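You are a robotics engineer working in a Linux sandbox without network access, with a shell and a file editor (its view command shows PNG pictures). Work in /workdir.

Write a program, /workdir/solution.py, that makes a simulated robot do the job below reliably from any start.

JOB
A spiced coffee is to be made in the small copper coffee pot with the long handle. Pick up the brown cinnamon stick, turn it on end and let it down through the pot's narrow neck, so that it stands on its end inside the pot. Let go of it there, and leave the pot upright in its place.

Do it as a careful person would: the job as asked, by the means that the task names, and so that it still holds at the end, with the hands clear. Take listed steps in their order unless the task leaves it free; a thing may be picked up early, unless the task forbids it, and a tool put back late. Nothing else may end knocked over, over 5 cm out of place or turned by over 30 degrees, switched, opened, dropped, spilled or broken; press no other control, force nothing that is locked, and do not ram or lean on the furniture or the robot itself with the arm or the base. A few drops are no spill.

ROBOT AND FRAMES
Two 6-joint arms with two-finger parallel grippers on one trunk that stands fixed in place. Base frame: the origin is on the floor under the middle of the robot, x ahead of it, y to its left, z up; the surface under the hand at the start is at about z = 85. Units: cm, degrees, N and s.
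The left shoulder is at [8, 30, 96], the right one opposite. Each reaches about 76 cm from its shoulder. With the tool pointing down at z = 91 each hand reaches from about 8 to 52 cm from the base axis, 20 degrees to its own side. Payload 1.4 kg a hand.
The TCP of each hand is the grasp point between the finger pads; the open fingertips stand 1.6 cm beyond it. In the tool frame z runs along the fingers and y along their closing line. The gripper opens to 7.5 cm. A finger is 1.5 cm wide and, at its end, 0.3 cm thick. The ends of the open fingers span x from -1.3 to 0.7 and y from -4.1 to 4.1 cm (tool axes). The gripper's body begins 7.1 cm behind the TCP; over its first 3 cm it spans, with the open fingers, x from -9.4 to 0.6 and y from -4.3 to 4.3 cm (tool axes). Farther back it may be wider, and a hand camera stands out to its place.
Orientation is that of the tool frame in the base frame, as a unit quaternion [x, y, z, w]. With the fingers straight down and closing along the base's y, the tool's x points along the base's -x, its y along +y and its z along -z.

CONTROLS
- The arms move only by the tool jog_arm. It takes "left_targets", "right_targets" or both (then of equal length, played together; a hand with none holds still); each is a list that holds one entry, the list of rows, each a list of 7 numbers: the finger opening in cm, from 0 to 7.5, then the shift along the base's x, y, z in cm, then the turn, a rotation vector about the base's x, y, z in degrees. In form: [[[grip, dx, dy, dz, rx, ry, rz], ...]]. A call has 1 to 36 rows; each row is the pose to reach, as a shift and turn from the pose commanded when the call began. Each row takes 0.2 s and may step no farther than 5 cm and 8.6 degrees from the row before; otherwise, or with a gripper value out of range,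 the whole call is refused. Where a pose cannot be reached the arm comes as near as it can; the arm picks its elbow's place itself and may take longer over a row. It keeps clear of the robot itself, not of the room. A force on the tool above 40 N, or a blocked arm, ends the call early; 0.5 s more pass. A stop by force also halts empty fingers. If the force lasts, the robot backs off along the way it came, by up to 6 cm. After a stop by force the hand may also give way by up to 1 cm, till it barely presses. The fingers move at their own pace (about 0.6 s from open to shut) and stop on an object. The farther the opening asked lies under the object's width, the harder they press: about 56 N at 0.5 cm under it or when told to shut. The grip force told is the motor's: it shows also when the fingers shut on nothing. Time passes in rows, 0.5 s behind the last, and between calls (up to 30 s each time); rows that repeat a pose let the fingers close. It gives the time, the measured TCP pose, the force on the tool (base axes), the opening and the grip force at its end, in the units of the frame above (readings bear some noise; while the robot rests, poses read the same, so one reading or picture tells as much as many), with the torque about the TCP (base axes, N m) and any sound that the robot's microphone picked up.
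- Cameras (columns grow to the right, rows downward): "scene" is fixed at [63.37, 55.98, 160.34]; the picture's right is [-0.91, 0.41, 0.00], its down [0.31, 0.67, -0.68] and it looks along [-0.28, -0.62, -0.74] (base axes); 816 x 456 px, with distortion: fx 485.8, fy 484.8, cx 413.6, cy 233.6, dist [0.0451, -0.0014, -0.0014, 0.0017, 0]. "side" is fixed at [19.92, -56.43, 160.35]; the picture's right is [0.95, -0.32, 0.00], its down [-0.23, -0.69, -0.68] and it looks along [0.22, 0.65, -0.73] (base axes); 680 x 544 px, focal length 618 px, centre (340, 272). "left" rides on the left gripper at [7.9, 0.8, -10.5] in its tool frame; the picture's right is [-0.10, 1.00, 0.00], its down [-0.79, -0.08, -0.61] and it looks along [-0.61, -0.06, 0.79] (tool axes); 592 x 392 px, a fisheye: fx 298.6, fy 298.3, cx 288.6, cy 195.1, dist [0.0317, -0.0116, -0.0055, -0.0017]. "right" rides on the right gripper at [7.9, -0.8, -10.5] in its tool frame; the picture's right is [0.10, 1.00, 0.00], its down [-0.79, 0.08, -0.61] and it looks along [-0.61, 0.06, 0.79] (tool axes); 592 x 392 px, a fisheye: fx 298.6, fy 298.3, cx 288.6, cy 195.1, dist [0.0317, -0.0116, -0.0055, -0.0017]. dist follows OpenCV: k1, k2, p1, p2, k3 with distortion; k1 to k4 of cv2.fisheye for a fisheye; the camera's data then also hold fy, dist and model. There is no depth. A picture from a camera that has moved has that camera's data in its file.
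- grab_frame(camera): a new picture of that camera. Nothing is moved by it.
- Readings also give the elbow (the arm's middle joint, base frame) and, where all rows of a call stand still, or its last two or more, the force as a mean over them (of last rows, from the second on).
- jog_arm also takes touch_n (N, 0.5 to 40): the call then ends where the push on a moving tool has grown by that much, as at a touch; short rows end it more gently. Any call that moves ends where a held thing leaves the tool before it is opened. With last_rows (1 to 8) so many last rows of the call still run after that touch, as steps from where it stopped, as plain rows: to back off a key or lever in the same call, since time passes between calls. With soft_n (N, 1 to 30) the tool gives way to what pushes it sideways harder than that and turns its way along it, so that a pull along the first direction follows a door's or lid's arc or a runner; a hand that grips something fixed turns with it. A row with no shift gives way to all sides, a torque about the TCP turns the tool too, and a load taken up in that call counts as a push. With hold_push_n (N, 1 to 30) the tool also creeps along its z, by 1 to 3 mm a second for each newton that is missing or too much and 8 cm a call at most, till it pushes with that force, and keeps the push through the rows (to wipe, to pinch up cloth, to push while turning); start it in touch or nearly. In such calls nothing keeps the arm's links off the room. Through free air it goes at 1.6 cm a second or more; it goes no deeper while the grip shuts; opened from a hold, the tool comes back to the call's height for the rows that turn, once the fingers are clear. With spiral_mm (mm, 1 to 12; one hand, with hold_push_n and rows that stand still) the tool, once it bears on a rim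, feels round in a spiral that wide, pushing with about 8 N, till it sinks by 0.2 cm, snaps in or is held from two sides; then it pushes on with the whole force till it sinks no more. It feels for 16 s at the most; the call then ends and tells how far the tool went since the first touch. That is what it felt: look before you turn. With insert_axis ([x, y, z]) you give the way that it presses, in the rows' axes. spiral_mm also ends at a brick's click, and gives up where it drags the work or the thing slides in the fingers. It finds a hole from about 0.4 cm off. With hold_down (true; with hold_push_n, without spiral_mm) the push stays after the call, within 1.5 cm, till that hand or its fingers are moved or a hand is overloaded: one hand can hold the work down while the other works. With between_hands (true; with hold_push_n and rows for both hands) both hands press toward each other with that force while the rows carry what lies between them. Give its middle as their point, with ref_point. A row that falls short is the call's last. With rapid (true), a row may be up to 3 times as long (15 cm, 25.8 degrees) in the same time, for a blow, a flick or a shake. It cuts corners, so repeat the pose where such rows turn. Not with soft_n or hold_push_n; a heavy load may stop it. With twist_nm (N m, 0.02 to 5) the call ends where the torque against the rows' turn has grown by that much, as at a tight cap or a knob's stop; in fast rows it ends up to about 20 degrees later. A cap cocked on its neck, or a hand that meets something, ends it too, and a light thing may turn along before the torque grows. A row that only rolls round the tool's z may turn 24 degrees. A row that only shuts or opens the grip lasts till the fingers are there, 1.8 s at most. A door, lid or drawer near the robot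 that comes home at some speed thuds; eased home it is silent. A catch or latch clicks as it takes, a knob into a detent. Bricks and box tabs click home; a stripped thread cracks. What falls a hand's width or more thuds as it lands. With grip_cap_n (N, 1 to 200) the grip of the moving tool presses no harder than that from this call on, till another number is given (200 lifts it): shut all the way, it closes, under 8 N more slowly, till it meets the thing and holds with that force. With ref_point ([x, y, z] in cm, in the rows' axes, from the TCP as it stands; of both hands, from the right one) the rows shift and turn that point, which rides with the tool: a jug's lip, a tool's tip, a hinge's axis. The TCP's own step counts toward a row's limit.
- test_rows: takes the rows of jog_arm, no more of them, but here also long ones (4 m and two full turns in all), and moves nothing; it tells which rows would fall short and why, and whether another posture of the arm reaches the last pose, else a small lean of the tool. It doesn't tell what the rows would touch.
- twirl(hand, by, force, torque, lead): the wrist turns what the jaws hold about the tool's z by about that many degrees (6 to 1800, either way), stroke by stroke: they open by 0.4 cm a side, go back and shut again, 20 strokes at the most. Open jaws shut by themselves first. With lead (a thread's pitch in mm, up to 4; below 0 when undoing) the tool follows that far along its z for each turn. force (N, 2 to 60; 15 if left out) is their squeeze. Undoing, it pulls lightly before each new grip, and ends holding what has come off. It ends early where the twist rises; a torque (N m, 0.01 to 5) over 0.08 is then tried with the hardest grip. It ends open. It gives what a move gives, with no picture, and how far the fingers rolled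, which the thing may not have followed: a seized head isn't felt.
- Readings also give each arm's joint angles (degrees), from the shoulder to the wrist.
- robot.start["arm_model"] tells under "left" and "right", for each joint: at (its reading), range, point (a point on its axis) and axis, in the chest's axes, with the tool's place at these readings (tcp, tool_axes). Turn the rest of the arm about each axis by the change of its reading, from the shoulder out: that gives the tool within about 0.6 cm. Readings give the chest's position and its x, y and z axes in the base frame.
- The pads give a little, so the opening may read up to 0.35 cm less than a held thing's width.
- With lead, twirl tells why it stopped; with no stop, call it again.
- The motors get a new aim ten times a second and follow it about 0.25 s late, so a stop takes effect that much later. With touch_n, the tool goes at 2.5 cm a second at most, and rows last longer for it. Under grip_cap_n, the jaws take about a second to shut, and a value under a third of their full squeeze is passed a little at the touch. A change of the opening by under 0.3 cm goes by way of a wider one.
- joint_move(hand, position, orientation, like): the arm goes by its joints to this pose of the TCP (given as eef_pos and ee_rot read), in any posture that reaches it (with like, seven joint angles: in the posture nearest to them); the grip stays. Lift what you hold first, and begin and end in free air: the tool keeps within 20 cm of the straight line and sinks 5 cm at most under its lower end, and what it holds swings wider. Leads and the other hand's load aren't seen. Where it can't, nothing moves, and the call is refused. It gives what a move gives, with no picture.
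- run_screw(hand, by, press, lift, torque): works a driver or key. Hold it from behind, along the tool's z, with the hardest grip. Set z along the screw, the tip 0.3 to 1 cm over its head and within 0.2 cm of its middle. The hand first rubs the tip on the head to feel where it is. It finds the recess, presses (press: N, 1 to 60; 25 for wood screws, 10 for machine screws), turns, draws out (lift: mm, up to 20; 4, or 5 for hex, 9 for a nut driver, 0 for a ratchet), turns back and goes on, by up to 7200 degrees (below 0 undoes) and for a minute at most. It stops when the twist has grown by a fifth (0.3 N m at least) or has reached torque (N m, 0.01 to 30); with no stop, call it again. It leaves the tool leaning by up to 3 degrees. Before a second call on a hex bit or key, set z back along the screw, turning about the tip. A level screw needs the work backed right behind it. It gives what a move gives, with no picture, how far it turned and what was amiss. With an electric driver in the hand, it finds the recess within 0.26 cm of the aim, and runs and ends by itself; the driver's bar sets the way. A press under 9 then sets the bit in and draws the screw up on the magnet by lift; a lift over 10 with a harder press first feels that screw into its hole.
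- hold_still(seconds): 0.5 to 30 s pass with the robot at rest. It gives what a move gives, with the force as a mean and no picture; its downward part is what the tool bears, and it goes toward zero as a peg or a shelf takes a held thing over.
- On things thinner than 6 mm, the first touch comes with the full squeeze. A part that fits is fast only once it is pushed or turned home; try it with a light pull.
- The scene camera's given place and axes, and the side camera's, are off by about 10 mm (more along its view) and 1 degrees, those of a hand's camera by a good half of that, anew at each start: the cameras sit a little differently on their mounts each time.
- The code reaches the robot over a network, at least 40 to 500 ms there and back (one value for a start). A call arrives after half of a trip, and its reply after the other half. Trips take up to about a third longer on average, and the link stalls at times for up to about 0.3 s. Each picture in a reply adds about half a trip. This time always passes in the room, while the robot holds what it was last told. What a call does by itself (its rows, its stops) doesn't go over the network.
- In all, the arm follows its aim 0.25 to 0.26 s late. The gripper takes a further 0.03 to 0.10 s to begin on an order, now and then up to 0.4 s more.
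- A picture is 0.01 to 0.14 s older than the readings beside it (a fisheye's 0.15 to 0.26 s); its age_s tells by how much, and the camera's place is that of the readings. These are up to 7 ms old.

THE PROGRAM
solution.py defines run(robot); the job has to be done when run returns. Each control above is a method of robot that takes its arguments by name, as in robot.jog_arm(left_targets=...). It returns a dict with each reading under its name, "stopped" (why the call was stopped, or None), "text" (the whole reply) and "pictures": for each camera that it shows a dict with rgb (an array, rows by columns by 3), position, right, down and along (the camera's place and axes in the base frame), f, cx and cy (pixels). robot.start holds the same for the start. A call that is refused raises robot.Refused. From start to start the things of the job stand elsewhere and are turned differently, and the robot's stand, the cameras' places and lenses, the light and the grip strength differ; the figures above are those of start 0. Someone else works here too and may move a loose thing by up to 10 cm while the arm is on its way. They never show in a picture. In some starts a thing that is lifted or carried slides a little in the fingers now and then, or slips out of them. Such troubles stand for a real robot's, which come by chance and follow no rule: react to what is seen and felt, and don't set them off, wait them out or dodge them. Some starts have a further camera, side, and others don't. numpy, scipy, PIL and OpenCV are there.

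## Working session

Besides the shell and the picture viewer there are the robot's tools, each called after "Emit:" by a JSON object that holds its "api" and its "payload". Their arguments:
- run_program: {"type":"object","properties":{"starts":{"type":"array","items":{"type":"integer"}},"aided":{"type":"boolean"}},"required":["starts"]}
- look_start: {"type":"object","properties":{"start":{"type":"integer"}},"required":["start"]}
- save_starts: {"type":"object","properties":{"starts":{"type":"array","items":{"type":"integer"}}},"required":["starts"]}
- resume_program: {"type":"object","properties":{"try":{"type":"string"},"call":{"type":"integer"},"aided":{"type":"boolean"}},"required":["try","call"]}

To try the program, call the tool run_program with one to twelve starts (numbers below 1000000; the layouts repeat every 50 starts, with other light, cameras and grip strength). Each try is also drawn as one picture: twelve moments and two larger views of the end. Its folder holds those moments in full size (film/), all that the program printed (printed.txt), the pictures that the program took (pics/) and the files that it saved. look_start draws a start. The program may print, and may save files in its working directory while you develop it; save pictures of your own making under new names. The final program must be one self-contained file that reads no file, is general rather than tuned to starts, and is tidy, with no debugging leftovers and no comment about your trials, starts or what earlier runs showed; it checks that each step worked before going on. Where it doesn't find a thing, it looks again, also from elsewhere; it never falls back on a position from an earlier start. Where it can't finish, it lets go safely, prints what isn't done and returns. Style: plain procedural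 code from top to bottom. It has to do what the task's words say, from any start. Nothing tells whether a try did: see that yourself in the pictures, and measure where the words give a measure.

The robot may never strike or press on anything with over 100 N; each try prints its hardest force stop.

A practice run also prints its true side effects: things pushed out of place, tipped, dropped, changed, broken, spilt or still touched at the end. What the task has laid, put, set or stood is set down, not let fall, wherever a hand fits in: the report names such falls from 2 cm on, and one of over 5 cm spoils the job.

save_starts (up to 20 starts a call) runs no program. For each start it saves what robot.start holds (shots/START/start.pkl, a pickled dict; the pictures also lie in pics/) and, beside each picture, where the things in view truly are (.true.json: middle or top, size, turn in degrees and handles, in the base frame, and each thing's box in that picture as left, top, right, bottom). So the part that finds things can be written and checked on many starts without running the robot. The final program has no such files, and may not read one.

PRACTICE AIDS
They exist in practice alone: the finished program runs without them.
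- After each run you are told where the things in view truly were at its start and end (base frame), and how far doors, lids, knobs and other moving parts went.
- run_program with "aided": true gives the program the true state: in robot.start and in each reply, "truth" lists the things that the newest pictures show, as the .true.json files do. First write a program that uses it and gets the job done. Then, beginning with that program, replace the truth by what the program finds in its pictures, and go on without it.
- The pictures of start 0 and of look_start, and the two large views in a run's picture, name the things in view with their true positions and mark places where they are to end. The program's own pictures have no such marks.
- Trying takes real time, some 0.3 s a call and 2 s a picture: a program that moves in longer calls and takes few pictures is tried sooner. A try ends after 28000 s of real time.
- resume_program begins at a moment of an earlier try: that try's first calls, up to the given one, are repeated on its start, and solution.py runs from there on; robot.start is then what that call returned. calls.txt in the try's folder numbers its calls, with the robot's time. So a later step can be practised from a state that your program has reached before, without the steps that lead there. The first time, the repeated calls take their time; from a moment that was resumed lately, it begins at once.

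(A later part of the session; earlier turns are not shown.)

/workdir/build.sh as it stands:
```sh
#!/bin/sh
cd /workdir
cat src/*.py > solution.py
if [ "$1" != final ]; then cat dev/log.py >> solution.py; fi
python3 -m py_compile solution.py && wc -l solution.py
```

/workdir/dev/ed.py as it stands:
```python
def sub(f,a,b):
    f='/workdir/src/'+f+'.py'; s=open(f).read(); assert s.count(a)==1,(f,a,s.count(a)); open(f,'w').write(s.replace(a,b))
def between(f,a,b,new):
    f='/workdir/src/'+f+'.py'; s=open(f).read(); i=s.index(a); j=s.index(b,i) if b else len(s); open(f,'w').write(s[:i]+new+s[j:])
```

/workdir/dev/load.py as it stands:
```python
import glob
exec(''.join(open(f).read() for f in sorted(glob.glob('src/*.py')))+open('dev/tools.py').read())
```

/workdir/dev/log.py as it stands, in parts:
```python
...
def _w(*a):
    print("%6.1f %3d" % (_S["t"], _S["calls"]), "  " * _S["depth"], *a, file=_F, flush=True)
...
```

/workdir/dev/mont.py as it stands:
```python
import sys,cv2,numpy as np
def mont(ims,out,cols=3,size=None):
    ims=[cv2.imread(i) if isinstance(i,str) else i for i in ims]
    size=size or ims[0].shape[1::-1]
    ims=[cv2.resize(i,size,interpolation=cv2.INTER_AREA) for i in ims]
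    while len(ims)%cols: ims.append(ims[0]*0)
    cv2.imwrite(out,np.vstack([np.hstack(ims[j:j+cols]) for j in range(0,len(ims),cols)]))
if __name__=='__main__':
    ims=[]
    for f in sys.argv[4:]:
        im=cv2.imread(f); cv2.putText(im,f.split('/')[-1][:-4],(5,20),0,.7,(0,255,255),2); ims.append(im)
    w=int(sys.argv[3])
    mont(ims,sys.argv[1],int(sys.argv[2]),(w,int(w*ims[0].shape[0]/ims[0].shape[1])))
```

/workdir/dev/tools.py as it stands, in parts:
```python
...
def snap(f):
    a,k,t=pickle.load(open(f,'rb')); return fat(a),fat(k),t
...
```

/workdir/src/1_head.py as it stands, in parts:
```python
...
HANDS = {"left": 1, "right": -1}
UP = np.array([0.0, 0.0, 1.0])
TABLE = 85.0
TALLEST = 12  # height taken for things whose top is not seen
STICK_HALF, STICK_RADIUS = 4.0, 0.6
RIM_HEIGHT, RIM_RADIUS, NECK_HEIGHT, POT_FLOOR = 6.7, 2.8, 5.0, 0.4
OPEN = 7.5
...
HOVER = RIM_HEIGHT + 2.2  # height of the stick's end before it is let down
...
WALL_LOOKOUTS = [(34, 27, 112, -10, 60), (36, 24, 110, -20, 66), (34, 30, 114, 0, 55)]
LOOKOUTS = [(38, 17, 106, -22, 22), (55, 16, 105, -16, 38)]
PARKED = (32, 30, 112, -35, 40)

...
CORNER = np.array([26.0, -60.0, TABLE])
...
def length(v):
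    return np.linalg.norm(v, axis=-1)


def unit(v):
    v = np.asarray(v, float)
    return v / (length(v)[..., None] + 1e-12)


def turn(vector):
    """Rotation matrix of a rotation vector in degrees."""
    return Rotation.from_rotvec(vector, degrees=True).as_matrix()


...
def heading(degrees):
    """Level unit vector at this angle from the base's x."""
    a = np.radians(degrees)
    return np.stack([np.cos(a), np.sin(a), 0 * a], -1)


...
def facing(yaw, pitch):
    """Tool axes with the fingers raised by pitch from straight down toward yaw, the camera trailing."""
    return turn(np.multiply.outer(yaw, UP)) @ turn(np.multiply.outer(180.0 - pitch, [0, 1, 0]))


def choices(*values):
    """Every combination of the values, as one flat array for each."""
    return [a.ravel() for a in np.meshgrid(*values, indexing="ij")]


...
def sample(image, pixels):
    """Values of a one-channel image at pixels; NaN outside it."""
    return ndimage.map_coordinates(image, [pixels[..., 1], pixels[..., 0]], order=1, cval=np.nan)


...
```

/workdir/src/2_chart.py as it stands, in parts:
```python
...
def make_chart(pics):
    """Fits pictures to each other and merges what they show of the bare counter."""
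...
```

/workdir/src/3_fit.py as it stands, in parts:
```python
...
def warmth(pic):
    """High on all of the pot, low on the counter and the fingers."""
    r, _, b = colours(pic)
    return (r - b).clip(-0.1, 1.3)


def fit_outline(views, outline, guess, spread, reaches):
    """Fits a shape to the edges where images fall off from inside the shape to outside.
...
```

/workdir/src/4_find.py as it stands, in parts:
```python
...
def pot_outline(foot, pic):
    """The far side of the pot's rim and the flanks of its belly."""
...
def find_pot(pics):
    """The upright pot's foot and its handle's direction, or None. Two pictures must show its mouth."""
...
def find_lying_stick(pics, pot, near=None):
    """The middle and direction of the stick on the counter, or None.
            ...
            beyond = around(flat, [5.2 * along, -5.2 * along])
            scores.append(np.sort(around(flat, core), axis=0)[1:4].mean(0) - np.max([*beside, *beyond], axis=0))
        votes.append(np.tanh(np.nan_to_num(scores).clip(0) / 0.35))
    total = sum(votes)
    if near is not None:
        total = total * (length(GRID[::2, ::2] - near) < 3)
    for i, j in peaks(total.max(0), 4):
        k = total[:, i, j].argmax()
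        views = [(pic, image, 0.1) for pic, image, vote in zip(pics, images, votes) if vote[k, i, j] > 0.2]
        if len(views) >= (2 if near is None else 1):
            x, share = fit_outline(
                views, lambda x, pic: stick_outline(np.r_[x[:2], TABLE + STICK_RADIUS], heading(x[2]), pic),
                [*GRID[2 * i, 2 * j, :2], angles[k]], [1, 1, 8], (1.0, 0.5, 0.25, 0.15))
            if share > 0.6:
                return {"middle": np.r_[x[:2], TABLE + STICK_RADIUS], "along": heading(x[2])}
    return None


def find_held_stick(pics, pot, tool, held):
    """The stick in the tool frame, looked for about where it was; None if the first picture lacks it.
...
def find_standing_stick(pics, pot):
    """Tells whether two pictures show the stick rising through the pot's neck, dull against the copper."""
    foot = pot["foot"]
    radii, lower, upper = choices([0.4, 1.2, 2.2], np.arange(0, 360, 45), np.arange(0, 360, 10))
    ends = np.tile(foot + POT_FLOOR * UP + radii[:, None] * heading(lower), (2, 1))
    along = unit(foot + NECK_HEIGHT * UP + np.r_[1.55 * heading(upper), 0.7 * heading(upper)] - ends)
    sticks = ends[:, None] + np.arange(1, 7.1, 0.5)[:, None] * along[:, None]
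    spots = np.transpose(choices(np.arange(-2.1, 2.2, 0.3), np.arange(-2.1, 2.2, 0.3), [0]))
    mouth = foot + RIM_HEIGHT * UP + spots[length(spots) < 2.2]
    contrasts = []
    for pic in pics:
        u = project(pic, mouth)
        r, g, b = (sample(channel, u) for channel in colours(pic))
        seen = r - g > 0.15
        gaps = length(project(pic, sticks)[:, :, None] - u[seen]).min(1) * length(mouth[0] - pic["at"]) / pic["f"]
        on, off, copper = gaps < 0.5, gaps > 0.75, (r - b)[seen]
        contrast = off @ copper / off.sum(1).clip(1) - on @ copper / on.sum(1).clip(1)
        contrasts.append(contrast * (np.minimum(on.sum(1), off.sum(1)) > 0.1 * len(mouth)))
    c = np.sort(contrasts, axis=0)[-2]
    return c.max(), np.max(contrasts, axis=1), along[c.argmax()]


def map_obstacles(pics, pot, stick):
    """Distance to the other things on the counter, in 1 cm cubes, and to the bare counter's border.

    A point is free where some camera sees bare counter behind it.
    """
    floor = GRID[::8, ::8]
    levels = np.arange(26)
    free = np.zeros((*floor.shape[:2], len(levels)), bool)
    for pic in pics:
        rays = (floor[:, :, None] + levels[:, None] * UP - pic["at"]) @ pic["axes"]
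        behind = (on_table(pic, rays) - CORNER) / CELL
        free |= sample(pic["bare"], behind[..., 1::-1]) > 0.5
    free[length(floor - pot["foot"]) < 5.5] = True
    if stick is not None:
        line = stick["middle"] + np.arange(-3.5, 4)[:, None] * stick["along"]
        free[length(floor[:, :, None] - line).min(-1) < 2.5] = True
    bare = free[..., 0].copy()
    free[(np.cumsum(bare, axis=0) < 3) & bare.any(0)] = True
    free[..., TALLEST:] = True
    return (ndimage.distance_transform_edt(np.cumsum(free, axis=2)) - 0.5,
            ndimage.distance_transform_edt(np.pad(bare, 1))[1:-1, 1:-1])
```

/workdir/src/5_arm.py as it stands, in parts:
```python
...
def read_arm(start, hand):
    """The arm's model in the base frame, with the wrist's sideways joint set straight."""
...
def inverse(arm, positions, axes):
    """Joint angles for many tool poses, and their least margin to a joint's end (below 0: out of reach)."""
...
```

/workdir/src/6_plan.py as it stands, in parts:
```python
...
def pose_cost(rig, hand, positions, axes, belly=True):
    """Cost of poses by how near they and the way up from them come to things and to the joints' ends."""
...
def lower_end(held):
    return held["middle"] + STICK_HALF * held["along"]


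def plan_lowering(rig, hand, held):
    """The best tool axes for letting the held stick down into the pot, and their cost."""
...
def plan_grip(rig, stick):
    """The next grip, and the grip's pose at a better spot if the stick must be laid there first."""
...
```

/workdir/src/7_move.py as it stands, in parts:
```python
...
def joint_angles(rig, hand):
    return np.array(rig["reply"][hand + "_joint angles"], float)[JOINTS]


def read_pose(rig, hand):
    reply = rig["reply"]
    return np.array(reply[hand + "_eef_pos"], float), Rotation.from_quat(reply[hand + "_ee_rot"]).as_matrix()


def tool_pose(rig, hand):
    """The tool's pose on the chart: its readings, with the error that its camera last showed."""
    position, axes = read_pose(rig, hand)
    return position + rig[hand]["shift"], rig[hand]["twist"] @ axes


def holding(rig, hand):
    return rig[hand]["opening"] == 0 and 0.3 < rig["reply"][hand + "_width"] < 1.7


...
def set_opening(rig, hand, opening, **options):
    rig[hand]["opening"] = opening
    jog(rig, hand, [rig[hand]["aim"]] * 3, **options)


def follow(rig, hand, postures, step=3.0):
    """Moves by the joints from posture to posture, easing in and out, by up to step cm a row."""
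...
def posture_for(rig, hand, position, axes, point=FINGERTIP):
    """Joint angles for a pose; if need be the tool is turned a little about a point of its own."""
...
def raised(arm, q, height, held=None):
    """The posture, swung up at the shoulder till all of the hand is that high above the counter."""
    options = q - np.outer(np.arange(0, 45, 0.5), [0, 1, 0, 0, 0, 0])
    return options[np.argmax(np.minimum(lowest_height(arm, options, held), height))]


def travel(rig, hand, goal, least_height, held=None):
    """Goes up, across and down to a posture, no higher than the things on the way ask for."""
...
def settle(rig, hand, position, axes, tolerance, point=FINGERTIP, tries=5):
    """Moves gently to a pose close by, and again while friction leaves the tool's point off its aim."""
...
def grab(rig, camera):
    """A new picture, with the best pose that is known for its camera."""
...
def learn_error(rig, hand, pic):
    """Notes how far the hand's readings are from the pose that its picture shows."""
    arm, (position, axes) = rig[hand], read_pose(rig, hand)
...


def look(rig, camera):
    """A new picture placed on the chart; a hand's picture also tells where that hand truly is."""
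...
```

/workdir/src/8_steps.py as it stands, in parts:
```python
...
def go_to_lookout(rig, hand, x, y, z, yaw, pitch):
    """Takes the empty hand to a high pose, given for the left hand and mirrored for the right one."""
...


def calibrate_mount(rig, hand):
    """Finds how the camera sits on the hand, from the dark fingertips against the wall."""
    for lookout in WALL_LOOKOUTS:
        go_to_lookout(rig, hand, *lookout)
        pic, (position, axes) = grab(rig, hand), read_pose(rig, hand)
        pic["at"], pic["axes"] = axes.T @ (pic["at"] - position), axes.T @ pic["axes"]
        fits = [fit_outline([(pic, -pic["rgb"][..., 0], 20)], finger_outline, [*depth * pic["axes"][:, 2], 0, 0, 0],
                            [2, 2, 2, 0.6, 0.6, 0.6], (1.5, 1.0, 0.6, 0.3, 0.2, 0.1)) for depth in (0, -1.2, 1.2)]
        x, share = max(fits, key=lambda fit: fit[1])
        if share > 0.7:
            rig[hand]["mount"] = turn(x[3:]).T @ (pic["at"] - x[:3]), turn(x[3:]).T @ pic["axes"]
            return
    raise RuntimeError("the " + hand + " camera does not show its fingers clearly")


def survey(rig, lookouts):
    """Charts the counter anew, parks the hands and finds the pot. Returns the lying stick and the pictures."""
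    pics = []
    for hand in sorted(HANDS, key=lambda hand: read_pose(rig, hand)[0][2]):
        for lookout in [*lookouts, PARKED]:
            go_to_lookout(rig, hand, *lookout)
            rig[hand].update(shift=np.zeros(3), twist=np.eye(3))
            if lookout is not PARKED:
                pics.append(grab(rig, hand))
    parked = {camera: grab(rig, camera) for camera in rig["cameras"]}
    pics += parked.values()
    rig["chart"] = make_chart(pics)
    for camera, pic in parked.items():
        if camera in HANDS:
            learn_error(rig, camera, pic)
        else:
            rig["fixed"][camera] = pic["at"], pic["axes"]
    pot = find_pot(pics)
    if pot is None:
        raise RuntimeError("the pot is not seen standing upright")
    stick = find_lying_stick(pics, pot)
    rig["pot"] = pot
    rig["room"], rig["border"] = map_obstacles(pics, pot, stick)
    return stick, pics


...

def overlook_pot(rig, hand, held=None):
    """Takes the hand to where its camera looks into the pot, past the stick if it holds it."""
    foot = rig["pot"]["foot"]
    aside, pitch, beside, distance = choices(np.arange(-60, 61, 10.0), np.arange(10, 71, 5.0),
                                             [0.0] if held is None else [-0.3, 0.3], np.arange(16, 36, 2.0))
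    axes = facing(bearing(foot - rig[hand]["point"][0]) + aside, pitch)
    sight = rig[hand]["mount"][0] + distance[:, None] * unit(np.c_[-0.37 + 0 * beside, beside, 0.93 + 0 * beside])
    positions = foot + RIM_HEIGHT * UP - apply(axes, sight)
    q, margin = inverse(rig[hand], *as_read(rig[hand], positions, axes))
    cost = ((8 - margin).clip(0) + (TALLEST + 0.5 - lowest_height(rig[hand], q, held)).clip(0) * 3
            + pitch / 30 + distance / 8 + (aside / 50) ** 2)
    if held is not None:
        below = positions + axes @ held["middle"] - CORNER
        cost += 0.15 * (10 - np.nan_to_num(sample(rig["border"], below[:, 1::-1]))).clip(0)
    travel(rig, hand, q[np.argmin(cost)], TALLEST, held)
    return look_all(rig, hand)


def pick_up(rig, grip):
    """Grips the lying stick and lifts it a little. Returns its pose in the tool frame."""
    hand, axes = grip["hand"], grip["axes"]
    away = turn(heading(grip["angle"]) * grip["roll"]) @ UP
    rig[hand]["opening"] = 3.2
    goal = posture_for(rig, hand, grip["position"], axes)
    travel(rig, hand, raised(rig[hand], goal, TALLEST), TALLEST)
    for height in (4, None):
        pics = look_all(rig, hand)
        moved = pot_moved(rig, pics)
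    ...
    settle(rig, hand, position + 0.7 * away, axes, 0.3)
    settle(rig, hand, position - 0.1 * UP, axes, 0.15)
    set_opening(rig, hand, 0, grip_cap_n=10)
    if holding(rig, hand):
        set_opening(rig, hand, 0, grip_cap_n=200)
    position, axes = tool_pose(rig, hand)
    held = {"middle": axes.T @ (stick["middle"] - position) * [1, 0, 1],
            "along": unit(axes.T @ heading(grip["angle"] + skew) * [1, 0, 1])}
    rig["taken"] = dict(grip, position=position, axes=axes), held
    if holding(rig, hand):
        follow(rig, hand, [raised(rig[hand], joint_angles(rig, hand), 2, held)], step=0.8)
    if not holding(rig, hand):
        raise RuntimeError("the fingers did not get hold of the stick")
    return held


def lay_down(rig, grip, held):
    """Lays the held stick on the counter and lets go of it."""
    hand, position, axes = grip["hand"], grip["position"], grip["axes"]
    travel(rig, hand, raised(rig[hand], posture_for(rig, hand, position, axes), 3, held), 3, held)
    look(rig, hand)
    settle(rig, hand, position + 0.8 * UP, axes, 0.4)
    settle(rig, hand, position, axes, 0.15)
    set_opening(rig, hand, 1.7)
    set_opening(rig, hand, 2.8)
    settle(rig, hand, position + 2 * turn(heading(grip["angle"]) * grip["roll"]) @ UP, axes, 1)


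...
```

View /workdir/pics/a.png

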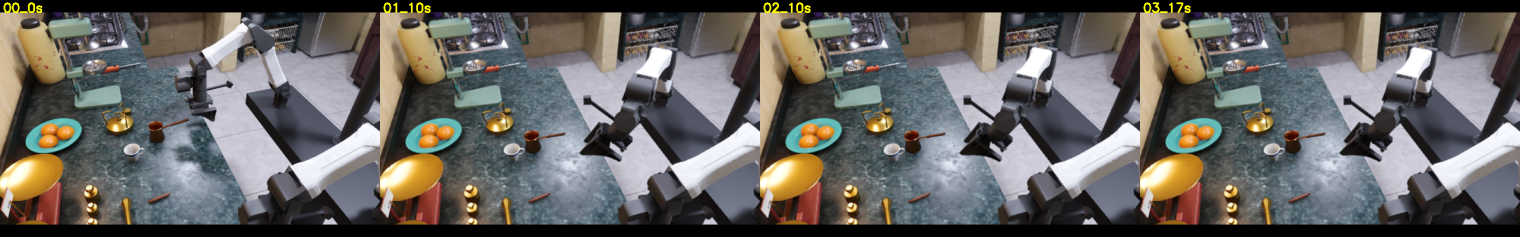

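```bash
cd /workdir && cat > dev/t6.py <<'EOF'
import glob,sys
src=''.join(open(f).read() for f in sorted(glob.glob('src/*.py')))
src=src.replace('''            if share > 0.6:
                return {"middle"''','''            REC.append((x[:2].round(),round(share,2),np.sort([v[k,i,j] for v in votes])[::-1][:3]))
            if share > 1.6:
                return {"middle"''')
exec(src+open('dev/tools.py').read())
for d in sorted(glob.glob(sys.argv[1])):
    for f in sorted(glob.glob(d+'/snap*lying*'))[:3]:
        (pics,pot),k,t=snap(f); REC=[]; find_lying_stick(pics,pot,**k)
        print(d[5:] if not k else '   near',*[f'{a} {b} {c}' if not k else f'{b} {c}' for n,(a,b,c) in enumerate(REC) if n==0 or b>.45],end='')
    print()
EOF
python3 dev/t6.py 'runs/0[01][08]*'; python3 - <<'EOF'
exec(open('dev/load.py').read())
for d in sorted(glob.glob('runs/010*'))+['runs/008_start6','runs/008_start4']:
    o=[]
    for f in sorted(glob.glob(d+'/snap*sight*')):
        (rig,hand,pic),_,t=snap(f)
        x,share=fit_outline([(pic, warmth(pic), 0.25)], lambda x, pic: pot_outline(rig["pot"]["foot"] + x, pic),np.zeros(3), [0.2, 0.2, 0.1], (0.8, 0.4, 0.2, 0.1))
        fake=[fit_outline([(pic, warmth(pic), 0.25)], lambda x, pic: pot_outline(rig["pot"]["foot"]+3*heading(a) + x, pic),np.zeros(3), [0.2, 0.2, 0.1], (0.8, 0.4, 0.2, 0.1)) for a in range(0,360,45)]
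        o.append(f'{length(x):.2f}/{share:.2f} fake {max(s*(length(y)<.9) for y,s in fake):.2f}')
    print(d[5:],o)
EOF
```

```text
008_start1 [68.  4.] 1.0 [0.85 0.82 0.82] [74. 45.] 0.6 [0.22 0.21 0.19] [ 81. -33.] 0.77 [0.37 0.24 0.1 ]   near 0.99 [0.85 0.81 0.72]   near 0.96 [0.85 0.81 0.78]
008_start2 [44. 16.] 1.0 [0.86 0.77 0.77] [74. 31.] 0.89 [0.45 0.42 0.02] [ 75. -27.] 0.62 [0.38 0.34 0.  ] [69. 50.] 0.63 [0.28 0.26 0.16]   near 1.0 [0.89 0.85 0.73]   near 0.99 [0.86 0.81 0.79]
008_start3 [54. 13.] 0.92 [0.83 0.79 0.77] [72. 47.] 0.8 [0.28 0.25 0.23] [75. 33.] 0.98 [0.48 0.34 0.  ]   near 0.89 [0.82 0.77 0.75]   near 1.0 [0.82 0.82 0.8 ]
008_start4 [66.  5.] 1.0 [0.88 0.86 0.85] [ 86. -42.] 0.98 [0.48 0.45 0.  ] [ 79. -31.] 0.77 [0.34 0.3  0.26] [ 78. -46.] 0.97 [0.57 0.28 0.01]   near 1.0 [0.71 0.68 0.62]   near 0.92 [0.92 0.61 0.55]
008_start5 [60.  2.] 0.91 [0.87 0.86 0.86] [85. -5.] 0.75 [0.39 0.23 0.11] [69. 48.] 0.48 [0.24 0.23 0.17] [ 81. -42.] 0.61 [0.37 0.32 0.  ]   near 0.85 [0.87 0.86 0.86]   near 0.85 [0.91 0.83 0.82]
008_start6 [58. 24.] 1.0 [0.79 0.74 0.73] [ 88. -38.] 0.62 [0.35 0.29 0.  ] [74. 50.] 0.47 [0.23 0.22 0.12] [83. 12.] 0.62 [0.31 0.27 0.  ]   near 0.9 [0.82 0.82 0.62]   near 1.0 [0.85 0.79 0.65]
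010_start10 [66. 13.] 1.0 [0.87 0.82 0.8 ] [69. 45.] 0.67 [0.35 0.32 0.24] [72. 42.] 0.82 [0.33 0.27 0.23] [ 74. -31.] 0.77 [0.33 0.25 0.23]   near 1.0 [0.86 0.78 0.76]   near 0.9 [0.77 0.71 0.63]
010_start11 [61. -5.] 0.94 [0.88 0.76 0.76] [64. 40.] 0.71 [0.37 0.3  0.24] [64. 44.] 0.48 [0.32 0.29 0.25] [80. 15.] 0.99 [0.37 0.37 0.31]   near 1.0 [0.89 0.86 0.62]   near 0.85 [0.87 0.82 0.49]
010_start12 [66.  2.] 1.0 [0.9  0.86 0.83] [69. 46.] 0.53 [0.28 0.26 0.24] [69. 41.] 0.66 [0.27 0.27 0.27] [85. -5.] 0.86 [0.47 0.35 0.32]   near 1.0 [0.91 0.87 0.66]   near 1.0 [0.88 0.86 0.79]
010_start21 [62. 12.] 0.95 [0.9  0.87 0.8 ] [86. 35.] 0.63 [0.26 0.26 0.2 ] [87. 53.] 0.67 [0.27 0.23 0.22]   near 0.95 [0.79 0.77 0.37]   near 0.86 [0.79 0.76 0.75]
010_start23 [62. 25.] 1.0 [0.88 0.86 0.85] [86.  7.] 0.8 [0.39 0.35 0.26] [ 71. -26.] 0.56 [0.3  0.29 0.25] [71. 47.] 0.65 [0.33 0.28 0.13]   near 1.0 [0.83 0.8  0.79]   near 0.89 [0.85 0.81 0.64]
010_start25 [61.  6.] 0.96 [0.76 0.72 0.71] [87. 20.] 0.91 [0.34 0.32 0.21]   near 1.0 [0.7  0.55 0.  ]   near 1.0 [0.77 0.71 0.54]
010_start10 ['0.35/0.55 fake 0.12', '0.45/0.62 fake 0.93', '0.51/0.42 fake 0.33']
010_start11 ['0.37/0.53 fake 0.10', '0.31/0.55 fake 0.68', '0.44/0.57 fake 0.70']
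010_start12 ['0.39/0.57 fake 0.10', '0.40/0.75 fake 0.38', '0.48/0.50 fake 0.35']
010_start21 ['0.30/0.60 fake 0.12', '0.38/0.53 fake 0.75', '0.60/0.53 fake 0.25']
010_start23 ['0.19/0.57 fake 0.10', '0.20/0.57 fake 0.40', '0.26/0.72 fake 0.68']
010_start25 ['0.34/0.50 fake 0.07', '0.29/0.68 fake 0.28', '0.48/0.70 fake 0.72']
008_start6 ['0.09/0.45 fake 0.05', '0.13/0.70 fake 0.70', '0.14/0.25 fake 0.25']
008_start4 ['0.10/0.35 fake 0.07', '0.12/0.68 fake 0.75', '0.18/0.35 fake 0.40']
```

```bash
cd /workdir && python3 - <<'EOF'
exec(open('dev/ed.py').read())
sub('4_find','if vote[k, i, j] > 0.2]','if vote[k, i, j] > 0.53]')
sub('4_find','''        seen = r - g > 0.15
''','''        seen = (r - g > 0.15) & (min(cv2.minAreaRect(u.astype(np.float32))[1]) > 10)
''')
sub('4_find','''    c = np.sort(contrasts, axis=0)[-2]
    return c.max(), np.max(contrasts, axis=1), along[c.argmax()]
''','''    return np.sort(contrasts, axis=0)[-2].max() > 0.42
''')
between('8_steps','def calibrate_mount(','def overlook_pot(','''def calibrate_mount(rig, hand):
    """Finds how the camera sits on the hand, from the dark fingertips against the wall."""
    fits = []
    for lookout in WALL_LOOKOUTS:
        go_to_lookout(rig, hand, *lookout)
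        pic, (position, axes) = grab(rig, hand), read_pose(rig, hand)
        pic["at"], pic["axes"] = axes.T @ (pic["at"] - position), axes.T @ pic["axes"]
        fits += [fit_outline([(pic, -pic["rgb"][..., 0], 20)], finger_outline, [*depth * pic["axes"][:, 2], 0, 0, 0],
                             [2, 2, 2, 0.6, 0.6, 0.6], (1.5, 1.0, 0.6, 0.3, 0.2, 0.1)) for depth in (0, -1.2, 1.2)]
        x, share = max(fits, key=lambda fit: fit[1])
        if share > (0.55 if lookout is WALL_LOOKOUTS[-1] else 0.72):
            rig[hand]["mount"] = turn(x[3:]).T @ (pic["at"] - x[:3]), turn(x[3:]).T @ pic["axes"]
            return
    raise RuntimeError("the " + hand + " camera does not show its fingers clearly")


def survey(rig, lookouts):
    """Charts the counter anew, parks the hands and finds the pot. Returns the pictures."""
    pics = []
    for hand in sorted(HANDS, key=lambda hand: read_pose(rig, hand)[0][2]):
        if "mount" not in rig[hand]:
            calibrate_mount(rig, hand)
        for lookout in [*lookouts, PARKED]:
            go_to_lookout(rig, hand, *lookout)
            rig[hand].update(shift=np.zeros(3), twist=np.eye(3))
            if lookout is not PARKED:
                pics.append(grab(rig, hand))
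    parked = {camera: grab(rig, camera) for camera in rig["cameras"]}
    pics += parked.values()
    rig["chart"] = make_chart(pics)
    for camera, pic in parked.items():
        if camera in HANDS:
            learn_error(rig, camera, pic)
        else:
            rig["fixed"][camera] = pic["at"], pic["axes"]
    pot = find_pot(pics)
    if pot is None:
        raise RuntimeError("the pot is not seen standing upright")
    rig["pot"] = pot
    return pics


def pot_moved(rig, pics):
    """Notes where the pictures show the pot, and tells whether that is a new place."""
    pot = find_pot(pics) or rig["pot"]
    moved = length(pot["foot"] - rig["pot"]["foot"]) > 0.7
    rig["pot"] = pot if moved else dict(rig["pot"], foot=pot["foot"])
    return moved


''')
between('8_steps','def lay_down(',None,'''def lay_down(rig, grip):
    """Lays the held stick on the counter at the grip's pose, or beside it if the pot is in the way."""
    hand, axes, held = grip["hand"], grip["axes"], rig["held"]
    offsets = np.transpose(choices(np.arange(-12.0, 13), np.arange(-12.0, 13), [0]))
    border = np.nan_to_num(sample(rig["border"], (grip["middle"] + offsets - CORNER)[:, 1::-1]))
    cost = (pose_cost(rig, hand, grip["position"] + offsets, np.array([axes] * len(offsets))).clip(max=100)
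            + 2 * length(offsets) + 5 * (4 - border).clip(0)
            + 10 * (8 - length(grip["middle"] + offsets - rig["pot"]["foot"])).clip(0))
    position = grip["position"] + offsets[np.argmin(cost)]
    tips = position + (held["middle"] + np.outer([-3, 3], held["along"])) @ axes.T
    position = position + max(TABLE + STICK_RADIUS - 0.2 - tips[:, 2].min(), 0) * UP
    travel(rig, hand, raised(rig[hand], posture_for(rig, hand, position, axes), 3, held), 3, held)
    look(rig, hand)
    settle(rig, hand, position + 0.8 * UP, axes, 0.4)
    settle(rig, hand, position, axes, 0.15)
    set_opening(rig, hand, 1.7)
    set_opening(rig, hand, 2.8)
    settle(rig, hand, position + 2 * turn(heading(grip["angle"]) * grip["roll"]) @ UP, axes, 1)


def sight_pot(rig, pic):
    """Tells whether the picture shows the pot where it should be."""
    x, share = fit_outline([(pic, warmth(pic), 0.25)], lambda x, pic: pot_outline(rig["pot"]["foot"] + x, pic),
                           np.zeros(3), [0.2, 0.2, 0.1], (0.8, 0.4, 0.2, 0.1))
    return share > 0.25 and length(x) < 0.8


def check_held(rig, hand, pics):
    """Measures again how the stick sits in the fingers."""
    held = find_held_stick(pics, rig["pot"], tool_pose(rig, hand), rig["held"]) if holding(rig, hand) else None
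    if held is None:
        raise RuntimeError("the stick is not seen in the fingers")
    return held


def over_pot(rig, axes, height):
    """Tool position with the held stick's end at that height and its line through the middle of the neck."""
    down = axes @ rig["held"]["along"]
    end = rig["pot"]["foot"] + NECK_HEIGHT * UP + down * (height - NECK_HEIGHT) / down[2]
    return end - axes @ lower_end(rig["held"])


def bring_over_pot(rig, hand):
    """Turns the held stick on end and takes it above the pot's mouth. Returns the tool's axes there."""
    for again in range(4):
        pics = overlook_pot(rig, hand, rig["held"])
        if pot_moved(rig, pics):
            continue
        if not sight_pot(rig, pics[0]):
            break
        held = rig["held"] = check_held(rig, hand, pics)
        axes, cost = plan_lowering(rig, hand, held)
        if cost == np.inf:
            raise RuntimeError("the stick cannot be let down as it is held")
        travel(rig, hand, posture_for(rig, hand, over_pot(rig, axes, HOVER), axes, lower_end(held)), TALLEST, held)
        pic = look(rig, hand)
        ends = np.array([lower_end(held), lower_end(check_held(rig, hand, [pic]))])
        slid = length(np.subtract(*unit(ends - rig[hand]["mount"][0]))) > (0.06 if again else 0.02)
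        if sight_pot(rig, pic) and not slid:
            return axes
    raise RuntimeError("the stick could not be brought over the pot")


def stand_in_pot(rig, hand):
    """Lets the held stick down to the pot's floor, lets go and withdraws. Tells whether it is seen standing."""
    axes = bring_over_pot(rig, hand)
    end = lower_end(rig["held"])
    for height, tolerance in [(RIM_HEIGHT + 0.9, 0.3), (4, 0.35), (1.5, 0.25), (POT_FLOOR, 0.15)]:
        miss = settle(rig, hand, over_pot(rig, axes, height), axes, tolerance, end, tries=4)
        if length(miss) > 1.2 or not holding(rig, hand):
            raise RuntimeError("the stick did not go down into the pot")
        if height == 4:
            look(rig, hand)
    set_opening(rig, hand, 1.9)
    settle(rig, hand, over_pot(rig, axes, POT_FLOOR + 4), axes, 1, tries=2)
    pics = overlook_pot(rig, hand)
    pot = find_pot(pics)
    return pot is not None and length(pot["foot"] - rig["pot"]["foot"]) < 2 and find_standing_stick(pics, pot)


def do_next_step(rig, lookouts):
    """Looks over the counter and moves the stick to the pot or to a better spot. Tells whether the job is done."""
    pics = survey(rig, lookouts)
    stick = find_lying_stick(pics, rig["pot"])
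    if stick is None:
        if find_standing_stick(pics, rig["pot"]):
            return True
        raise RuntimeError("the stick is seen neither on the counter nor in the pot")
    rig["room"], rig["border"] = map_obstacles(pics, rig["pot"], stick)
    grip, better = plan_grip(rig, stick)
    pick_up(rig, grip)
    if better is None:
        return stand_in_pot(rig, grip["hand"])
    lay_down(rig, better)
    return False


def let_go(rig):
    """Lays a stick that is still held back where it was taken, and opens fingers that are shut on nothing."""
    for hand in HANDS:
        if holding(rig, hand):
            lay_down(rig, rig["taken"])
        elif rig[hand]["opening"] == 0:
            set_opening(rig, hand, min(max(rig["reply"][hand + "_width"] + 0.7, 1.9), OPEN))


def run(robot):
    rig = {"robot": robot, "reply": robot.start, "cameras": list(robot.start["pictures"]), "fixed": {}}
    for hand in HANDS:
        rig[hand] = dict(read_arm(robot.start, hand), aim=joint_angles(rig, hand), opening=OPEN,
                         shift=np.zeros(3), twist=np.eye(3))
    done, lookouts = False, LOOKOUTS
    for attempt in range(10):
        try:
            if attempt == 0:
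                lift_hands(rig)
            let_go(rig)
            done = do_next_step(rig, lookouts)
        except (RuntimeError, robot.Refused) as trouble:
            print("Trouble:", trouble)
            lookouts = LOOKOUTS + FURTHER_LOOKOUTS[attempt % 2]
        if done:
            break
    print("The cinnamon stick stands in the pot." if done else "Not done: the stick is not seen standing in the pot.")
    try:
        let_go(rig)
        for hand in HANDS:
            go_to_lookout(rig, hand, *PARKED)
    except (RuntimeError, robot.Refused) as trouble:
        print("Not done: the hands are not parked, as", trouble)
''')
sub('8_steps','''def calibrate_mount(''','''def lift_hands(rig):
    """Takes both hands straight up, clear of whatever stands near them, and then back."""
    for hand in HANDS:
        position, axes = read_pose(rig, hand)
        follow(rig, hand, [posture_for(rig, hand, position + rise * UP, axes) for rise in (5, 10)])
        go_to_lookout(rig, hand, *WALL_LOOKOUTS[0])


def calibrate_mount(''')
sub('8_steps','''    rig["taken"] = dict(grip, position=position, axes=axes), held
''','''    rig["taken"], rig["held"] = dict(grip, position=position, axes=axes), held
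''')
sub('8_steps','''get hold of the stick")
    return held
''','''get hold of the stick")
''')
sub('8_steps',"lifts it a little. Returns its pose in the tool frame.","lifts it a little. Notes its pose in the tool frame.")
sub('1_head','PARKED =','''FURTHER_LOOKOUTS = [[(48, 3, 104, -35, 30), (46, 32, 106, 8, 30)], [(60, 26, 103, -30, 40), (31, 20, 103, -35, 15)]]
PARKED =''')
sub('4_find','''    if stick is not None:
        line = stick["middle"] + np.arange(-3.5, 4)[:, None] * stick["along"]
        free[length(floor[:, :, None] - line).min(-1) < 2.5] = True
''','''    line = stick["middle"] + np.arange(-3.5, 4)[:, None] * stick["along"]
    free[length(floor[:, :, None] - line).min(-1) < 2.5] = True
''')
EOF
cat >> dev/log.py <<'EOF'
_fit = fit_outline
def fit_outline(views, outline, *a):
    r = _fit(views, outline, *a)
    if outline is finger_outline: _w("FINGERS", r[0], round(r[1], 2))
    return r
EOF
./build.sh; python3 - <<'EOF'
exec(open('dev/load.py').read())
s=pickle.load(open('shots/1/start.pkl','rb')); arm=read_arm(s,'left')
for L in sum(FURTHER_LOOKOUTS,[]): print(inverse(arm,np.array([L[:3]],float),facing(np.array([L[3]]),np.array([L[4]]))))
EOF
```

```text
1200 solution.py
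(array([[32.5 , 39.86, 38.67, 71.49, 88.75, -2.17]]), array([6.07]))
(array([[-2.22, 12.55, 74.5 , 63.08, 92.89,  5.01]]), array([24.92]))
(array([[  0.41,  42.25,  40.58,  61.05,  71.49, -23.52]]), array([7.03]))
(array([[ 21.76,  -3.71,  95.98,  73.11,  86.6 , -12.81]]), array([14.89]))
```

Emit:
{"api": "run_program", "payload": {"starts": [7,8,9,13,14,15,16,17], "aided": true}}

```text
start 7: the program ran to its end; ended at 318 s after 142 calls; force stops 1, the hardest at 40 N; side effects: none; picture: runs/011_start7/film.png
truly, at the start (base frame, cm): cinnamon stick middle [56.7, 17.2, 85.6], turned 147.0 degrees; copper coffee pot middle [59.7, -18.5, 90.4], turned -79.0 degrees; crockery cupboard left drawer middle [68.1, -39.7, 72.1], slid to 0.0 (shut 0.0, open 35.9); coffee cup middle [74.2, -22.0, 87.5], turned -180.0 degrees; brass mortar middle [77.0, 25.0, 89.6], turned -180.0 degrees; cutlery chest top drawer middle [67.5, 8.3, 72.0], slid to 0.0 (shut 0.0, open 35.9); spirit burner middle [78.2, -42.0, 89.7], turned -90.0 degrees; wick snuffer middle [76.5, -50.1, 86.2], turned 10.0 degrees; nut cracker middle [78.0, 50.0, 88.4], turned -90.0 degrees
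truly, at the end (base frame, cm): cinnamon stick middle [58.3, -12.8, 89.0], turned 93.0 degrees; copper coffee pot middle [59.7, -18.5, 90.4], turned -79.0 degrees
truly, parts that move: crockery cupboard left drawer slides from 0 (shut) to 359 (open) mm: 0 at the start, 0 to 0 on the way, 0 at the end; cutlery chest top drawer slides from 0 (shut) to 359 (open) mm: 0 at the start, 0 to 0 on the way, 0 at the end; cutlery chest second drawer slides from 0 (shut) to 359 (open) mm: 0 at the start, 0 to 0 on the way, 0 at the end; cracker lever turns from -80 (shut) to 0 (open) degrees: -80 at the start, -80 to -80 on the way, -80 at the end
Trouble: a move was cut short: stopped in row 3 (right hand): the force on the tool passed its limit at 40 N (the readings are from after the stop); the commanded pose is now the measured one
The cinnamon stick stands in the pot.

start 8: the program ran to its end; ended at 248 s after 117 calls; force stops 0; side effects: none; picture: runs/011_start8/film.png
truly, at the start (base frame, cm): cinnamon stick middle [48.5, 21.8, 85.6], turned 170.0 degrees; copper coffee pot middle [54.4, 3.9, 90.4], turned 109.0 degrees; brass mortar middle [72.0, 30.0, 89.6], turned -180.0 degrees; coffee cup middle [69.2, -17.0, 87.5], turned -180.0 degrees; wick snuffer middle [71.5, -45.1, 86.2], turned 10.0 degrees; spirit burner middle [73.2, -37.0, 89.7], turned -90.0 degrees; brass pestle middle [74.7, 11.0, 86.7], turned -90.0 degrees; nut cracker middle [73.0, 55.0, 88.4], turned -90.0 degrees; cutlery chest second drawer middle [62.4, 13.3, 56.2], slid to 0.0 (shut 0.0, open 35.9)
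truly, at the end (base frame, cm): cinnamon stick middle [56.1, -0.8, 88.5], turned -37.0 degrees; copper coffee pot middle [54.4, 3.9, 90.4], turned 109.0 degrees
truly, parts that move: cutlery chest second drawer slides from 0 (shut) to 359 (open) mm: 0 at the start, 0 to 0 on the way, 0 at the end; cutlery chest top drawer slides from 0 (shut) to 359 (open) mm: 0 at the start, 0 to 0 on the way, 0 at the end; right balance pan turns from -9 (shut) to 9 (open) degrees: 0 at the start, 0 to 0 on the way, 0 at the end; crockery cupboard left drawer slides from 0 (shut) to 359 (open) mm: 0 at the start, 0 to 0 on the way, 0 at the end; balance beam turns from -7 (shut) to 7 (open) degrees: 0 at the start, 0 to 0 on the way, 0 at the end
The cinnamon stick stands in the pot.

start 9: the program ran to its end; ended at 211 s after 104 calls; force stops 0; side effects: none; picture: runs/011_start9/film.png
truly, at the start (base frame, cm): cinnamon stick middle [57.0, 8.5, 85.6], turned -142.0 degrees; copper coffee pot middle [55.8, -19.9, 90.4], turned -113.0 degrees; brass mortar middle [72.0, 30.0, 89.6], turned -180.0 degrees; coffee cup middle [69.2, -17.0, 87.5], turned -180.0 degrees; wick snuffer middle [71.5, -45.1, 86.2], turned 10.0 degrees; spirit burner middle [73.2, -37.0, 89.7], turned -90.0 degrees; brass pestle middle [74.7, 11.0, 86.7], turned -90.0 degrees; nut cracker middle [73.0, 55.0, 88.4], turned -90.0 degrees; cutlery chest second drawer middle [62.4, 13.3, 56.2], slid to 0.0 (shut 0.0, open 35.9)
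truly, at the end (base frame, cm): cinnamon stick middle [58.3, -14.6, 89.0], turned 44.0 degrees; copper coffee pot middle [55.8, -19.9, 90.4], turned -113.0 degrees
truly, parts that move: cutlery chest second drawer slides from 0 (shut) to 359 (open) mm: 0 at the start, 0 to 0 on the way, 0 at the end; cutlery chest top drawer slides from 0 (shut) to 359 (open) mm: 0 at the start, 0 to 0 on the way, 0 at the end; balance beam turns from -7 (shut) to 7 (open) degrees: 0 at the start, 0 to 0 on the way, 0 at the end; crockery cupboard left drawer slides from 0 (shut) to 359 (open) mm: 0 at the start, 0 to 0 on the way, 0 at the end; right balance pan turns from -9 (shut) to 9 (open) degrees: 0 at the start, 0 to 0 on the way, 0 at the end
The cinnamon stick stands in the pot.

start 13: the program ran to its end; ended at 215 s after 117 calls; force stops 0; side effects: none; picture: runs/011_start13/film.png
truly, at the start (base frame, cm): cinnamon stick middle [49.2, 20.5, 85.6], turned 35.0 degrees; copper coffee pot middle [55.4, 0.4, 90.4], turned 91.0 degrees; brass mortar middle [67.0, 30.0, 89.6], turned -180.0 degrees; coffee cup middle [64.2, -17.0, 87.5], turned -180.0 degrees; spirit burner middle [68.2, -37.0, 89.7], turned -90.0 degrees; wick snuffer middle [66.5, -45.1, 86.2], turned 10.0 degrees; brass pestle middle [69.7, 11.0, 86.7], turned -90.0 degrees; nut cracker middle [68.0, 55.0, 88.4], turned -90.0 degrees; brass weight middle [80.0, 19.0, 86.3], turned -90.0 degrees; garlic clove middle [83.0, 33.1, 86.1], turned 180.0 degrees; brass weight middle [80.0, 13.5, 86.7], turned -90.0 degrees; saucer middle [83.0, 35.0, 85.8], turned -180.0 degrees; garlic clove middle [83.0, 34.9, 86.1], turned 180.0 degrees; garlic clove middle [83.0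, 36.7, 86.1], turned 180.0 degrees
truly, at the end (base frame, cm): cinnamon stick middle [55.6, -5.6, 89.2], turned 104.0 degrees; copper coffee pot middle [55.3, 0.4, 90.4], turned 92.0 degrees; brass mortar middle [67.0, 30.0, 89.6], turned -180.0 degrees; coffee cup middle [64.2, -17.0, 87.5], turned -180.0 degrees; wick snuffer middle [66.5, -45.1, 86.2], turned 10.0 degrees; spirit burner middle [68.2, -37.0, 89.7], turned -90.0 degrees
truly, parts that move: cracker lever turns from -80 (shut) to 0 (open) degrees: -80 at the start, -80 to -80 on the way, -80 at the end; right balance pan turns from -9 (shut) to 9 (open) degrees: 0 at the start, 0 to 0 on the way, 0 at the end; left balance pan turns from -9 (shut) to 9 (open) degrees: 0 at the start, 0 to 0 on the way, 0 at the end; cutlery chest second drawer slides from 0 (shut) to 359 (open) mm: 0 at the start, 0 to 0 on the way, 0 at the end; balance beam turns from -7 (shut) to 7 (open) degrees: 0 at the start, 0 to 0 on the way, 0 at the end
The cinnamon stick stands in the pot.

start 14: the program ran to its end; ended at 207 s after 102 calls; force stops 0; side effects: none; picture: runs/011_start14/film.png
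truly, at the start (base frame, cm): cinnamon stick middle [56.9, 12.9, 85.6], turned 109.0 degrees; copper coffee pot middle [43.9, -19.1, 90.4], turned 173.0 degrees; coffee cup middle [64.2, -22.0, 87.5], turned -180.0 degrees; brass mortar middle [67.0, 25.0, 89.6], turned -180.0 degrees; spirit burner middle [68.2, -42.0, 89.7], turned -90.0 degrees; wick snuffer middle [66.5, -50.1, 86.2], turned 10.0 degrees; nut cracker middle [68.0, 50.0, 88.4], turned -90.0 degrees; brass pestle middle [69.7, 6.0, 86.7], turned -90.0 degrees; cracker lever middle [68.0, 59.1, 101.8], turned to -80.0 degrees (shut -80.0, open 0.0); saucer middle [83.0, 30.0, 85.8], turned -180.0 degrees; brass weight middle [80.0, 14.0, 86.3], turned -90.0 degrees; garlic clove middle [83.0, 29.9, 86.1], turned 180.0 degrees; garlic clove middle [83.0, 31.7, 86.1], turned 180.0 degrees; garlic clove middle [83.0, 28.1, 86.1], turned 180.0 degrees
truly, at the end (base frame, cm): cinnamon stick middle [48.8, -19.5, 88.5], turned -157.0 degrees; copper coffee pot middle [43.9, -19.1, 90.4], turned 173.0 degrees; coffee cup middle [64.2, -22.0, 87.5], turned -180.0 degrees; brass mortar middle [67.0, 25.0, 89.6], turned -180.0 degrees
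truly, parts that move: cracker lever turns from -80 (shut) to 0 (open) degrees: -80 at the start, -80 to -80 on the way, -80 at the end; right balance pan turns from -9 (shut) to 9 (open) degrees: 0 at the start, 0 to 0 on the way, 0 at the end; left balance pan turns from -9 (shut) to 9 (open) degrees: 0 at the start, 0 to 0 on the way, 0 at the end; cutlery chest second drawer slides from 0 (shut) to 359 (open) mm: 0 at the start, 0 to 0 on the way, 0 at the end
The cinnamon stick stands in the pot.

start 15: the program ran to its end; ended at 143 s after 68 calls; force stops 0; side effects: none; picture: runs/011_start15/film.png
truly, at the start (base frame, cm): cinnamon stick middle [44.7, 6.2, 85.6], turned 46.0 degrees; copper coffee pot middle [52.4, -18.2, 90.4], turned -110.0 degrees; wick snuffer middle [71.5, -40.1, 86.2], turned 10.0 degrees; brass mortar middle [72.0, 35.0, 89.6], turned -180.0 degrees; spirit burner middle [73.2, -32.0, 89.7], turned -90.0 degrees; coffee cup middle [69.2, -12.0, 87.5], turned -180.0 degrees; brass pestle middle [74.7, 16.0, 86.7], turned -90.0 degrees; cutlery chest second drawer middle [62.4, 18.3, 56.2], slid to 0.0 (shut 0.0, open 35.9)
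truly, at the end (base frame, cm): cinnamon stick middle [54.5, -14.5, 89.2], turned 113.0 degrees; copper coffee pot middle [52.4, -18.2, 90.4], turned -110.0 degrees
truly, parts that move: cutlery chest second drawer slides from 0 (shut) to 359 (open) mm: 0 at the start, 0 to 0 on the way, 0 at the end; cutlery chest top drawer slides from 0 (shut) to 359 (open) mm: 0 at the start, 0 to 0 on the way, 0 at the end; crockery cupboard left drawer slides from 0 (shut) to 359 (open) mm: 0 at the start, 0 to 0 on the way, 0 at the end
The cinnamon stick stands in the pot.

start 16: the program ran to its end; ended at 220 s after 118 calls; force stops 0; side effects: none; picture: runs/011_start16/film.png
truly, at the start (base frame, cm): cinnamon stick middle [46.8, 11.2, 85.6], turned 176.0 degrees; copper coffee pot middle [56.9, -23.3, 90.4], turned -13.0 degrees; crockery cupboard left drawer middle [68.1, -39.7, 72.1], slid to 0.0 (shut 0.0, open 35.9); coffee cup middle [74.2, -22.0, 87.5], turned -180.0 degrees; brass mortar middle [77.0, 25.0, 89.6], turned -180.0 degrees; cutlery chest top drawer middle [67.5, 8.3, 72.0], slid to 0.0 (shut 0.0, open 35.9); spirit burner middle [78.2, -42.0, 89.7], turned -90.0 degrees; wick snuffer middle [76.5, -50.1, 86.2], turned 10.0 degrees; nut cracker middle [78.0, 50.0, 88.4], turned -90.0 degrees
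truly, at the end (base frame, cm): cinnamon stick middle [53.0, -22.4, 89.2], turned -23.0 degrees; copper coffee pot middle [56.8, -23.4, 90.4], turned -14.0 degrees
truly, parts that move: crockery cupboard left drawer slides from 0 (shut) to 359 (open) mm: 0 at the start, 0 to 0 on the way, 0 at the end; cutlery chest top drawer slides from 0 (shut) to 359 (open) mm: 0 at the start, 0 to 0 on the way, 0 at the end; cutlery chest second drawer slides from 0 (shut) to 359 (open) mm: 0 at the start, 0 to 0 on the way, 0 at the end
The cinnamon stick stands in the pot.

start 17: the program ran to its end; ended at 223 s after 105 calls; force stops 0; side effects: none; picture: runs/011_start17/film.png
truly, at the start (base frame, cm): cinnamon stick middle [54.4, 21.0, 85.6], turned 16.0 degrees; copper coffee pot middle [53.5, -13.4, 90.4], turned -178.0 degrees; wick snuffer middle [71.5, -40.1, 86.2], turned 10.0 degrees; brass mortar middle [72.0, 35.0, 89.6], turned -180.0 degrees; spirit burner middle [73.2, -32.0, 89.7], turned -90.0 degrees; coffee cup middle [69.2, -12.0, 87.5], turned -180.0 degrees; brass pestle middle [74.7, 16.0, 86.7], turned -90.0 degrees; cutlery chest second drawer middle [62.4, 18.3, 56.2], slid to 0.0 (shut 0.0, open 35.9)
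truly, at the end (base frame, cm): cinnamon stick middle [58.3, -13.0, 88.5], turned -150.0 degrees; copper coffee pot middle [53.5, -13.4, 90.4], turned -177.0 degrees
truly, parts that move: cutlery chest second drawer slides from 0 (shut) to 359 (open) mm: 0 at the start, 0 to 0 on the way, 0 at the end; cutlery chest top drawer slides from 0 (shut) to 359 (open) mm: 0 at the start, 0 to 0 on the way, 0 at the end; crockery cupboard left drawer slides from 0 (shut) to 359 (open) mm: 0 at the start, 0 to 0 on the way, 0 at the end; right balance pan turns from -9 (shut) to 9 (open) degrees: 0 at the start, 0 to 0 on the way, 0 at the end
The cinnamon stick stands in the pot.
```

```bash
cd /workdir && python3 dev/sum.py 011; grep -h FINGERS runs/011*/dbg.txt | awk '{printf "%s ", $NF}'
```

```text
011_start7 318.2s Lrelay r[0, 0] s-22 c[0, 5] | REND r[0] s30 c[5] | [77]  pick_up ('a move was cut short: stopped in row 3 (right hand): the force on the tool pass | REND r[0] s30 c[5] | o | REL z89.5 off0.4 lean10 | o => z89.0 lean20
011_start8 248.3s Lrelay r[0, 0] s0 c[0, 3] | LEND r[0] s30 c[3] | o | REL z89.4 off0.4 lean10 | o => z88.5 lean36
011_start9 210.5s Lrelay r[2, 0] s-38 c[1, 4] | REND r[2] s30 c[3] | o | REL z89.4 off0.3 lean11 | o => z89.0 lean25
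011_start13 215.4s Lrelay r[0, 0] s0 c[0, 3] | LEND r[0] s30 c[3] | o | REL z89.4 off0.1 lean6 | o => z89.2 lean20
011_start14 207.2s Lrelay r[-2, 0] s-22 c[0, 3] | REND r[0] s30 c[3] | o | REL z89.4 off0.1 lean5 | o => z88.5 lean22
011_start15 142.6s LEND r[0] s30 c[7] | o | REL z89.5 off0.0 lean2 | o => z89.2 lean18
011_start16 219.5s Lrelay r[0, 0] s-15 c[0, 4] | REND r[0] s30 c[4] | oo | o | REL z89.4 off0.2 lean2 | o => z89.2 lean18
011_start17 223.3s Lrelay r[0, 0] s-15 c[0, 3] | REND r[0] s30 c[2] | o | REL z89.4 off0.2 lean9 | o => z88.5 lean24
1.0 1.0 1.0 0.9 0.91 0.9 0.98 0.98 0.98 0.92 0.92 0.92 0.84 0.84 0.84 0.92 0.92 0.92 0.88 0.88 0.88 0.92 0.92 0.92 0.9 0.9 0.9 0.9 0.9 0.9 0.85 0.85 0.85 0.95 0.95 0.95 0.94 0.94 0.94 0.93 0.93 0.93 0.94 0.94 0.94 0.99 0.99 0.99 
```

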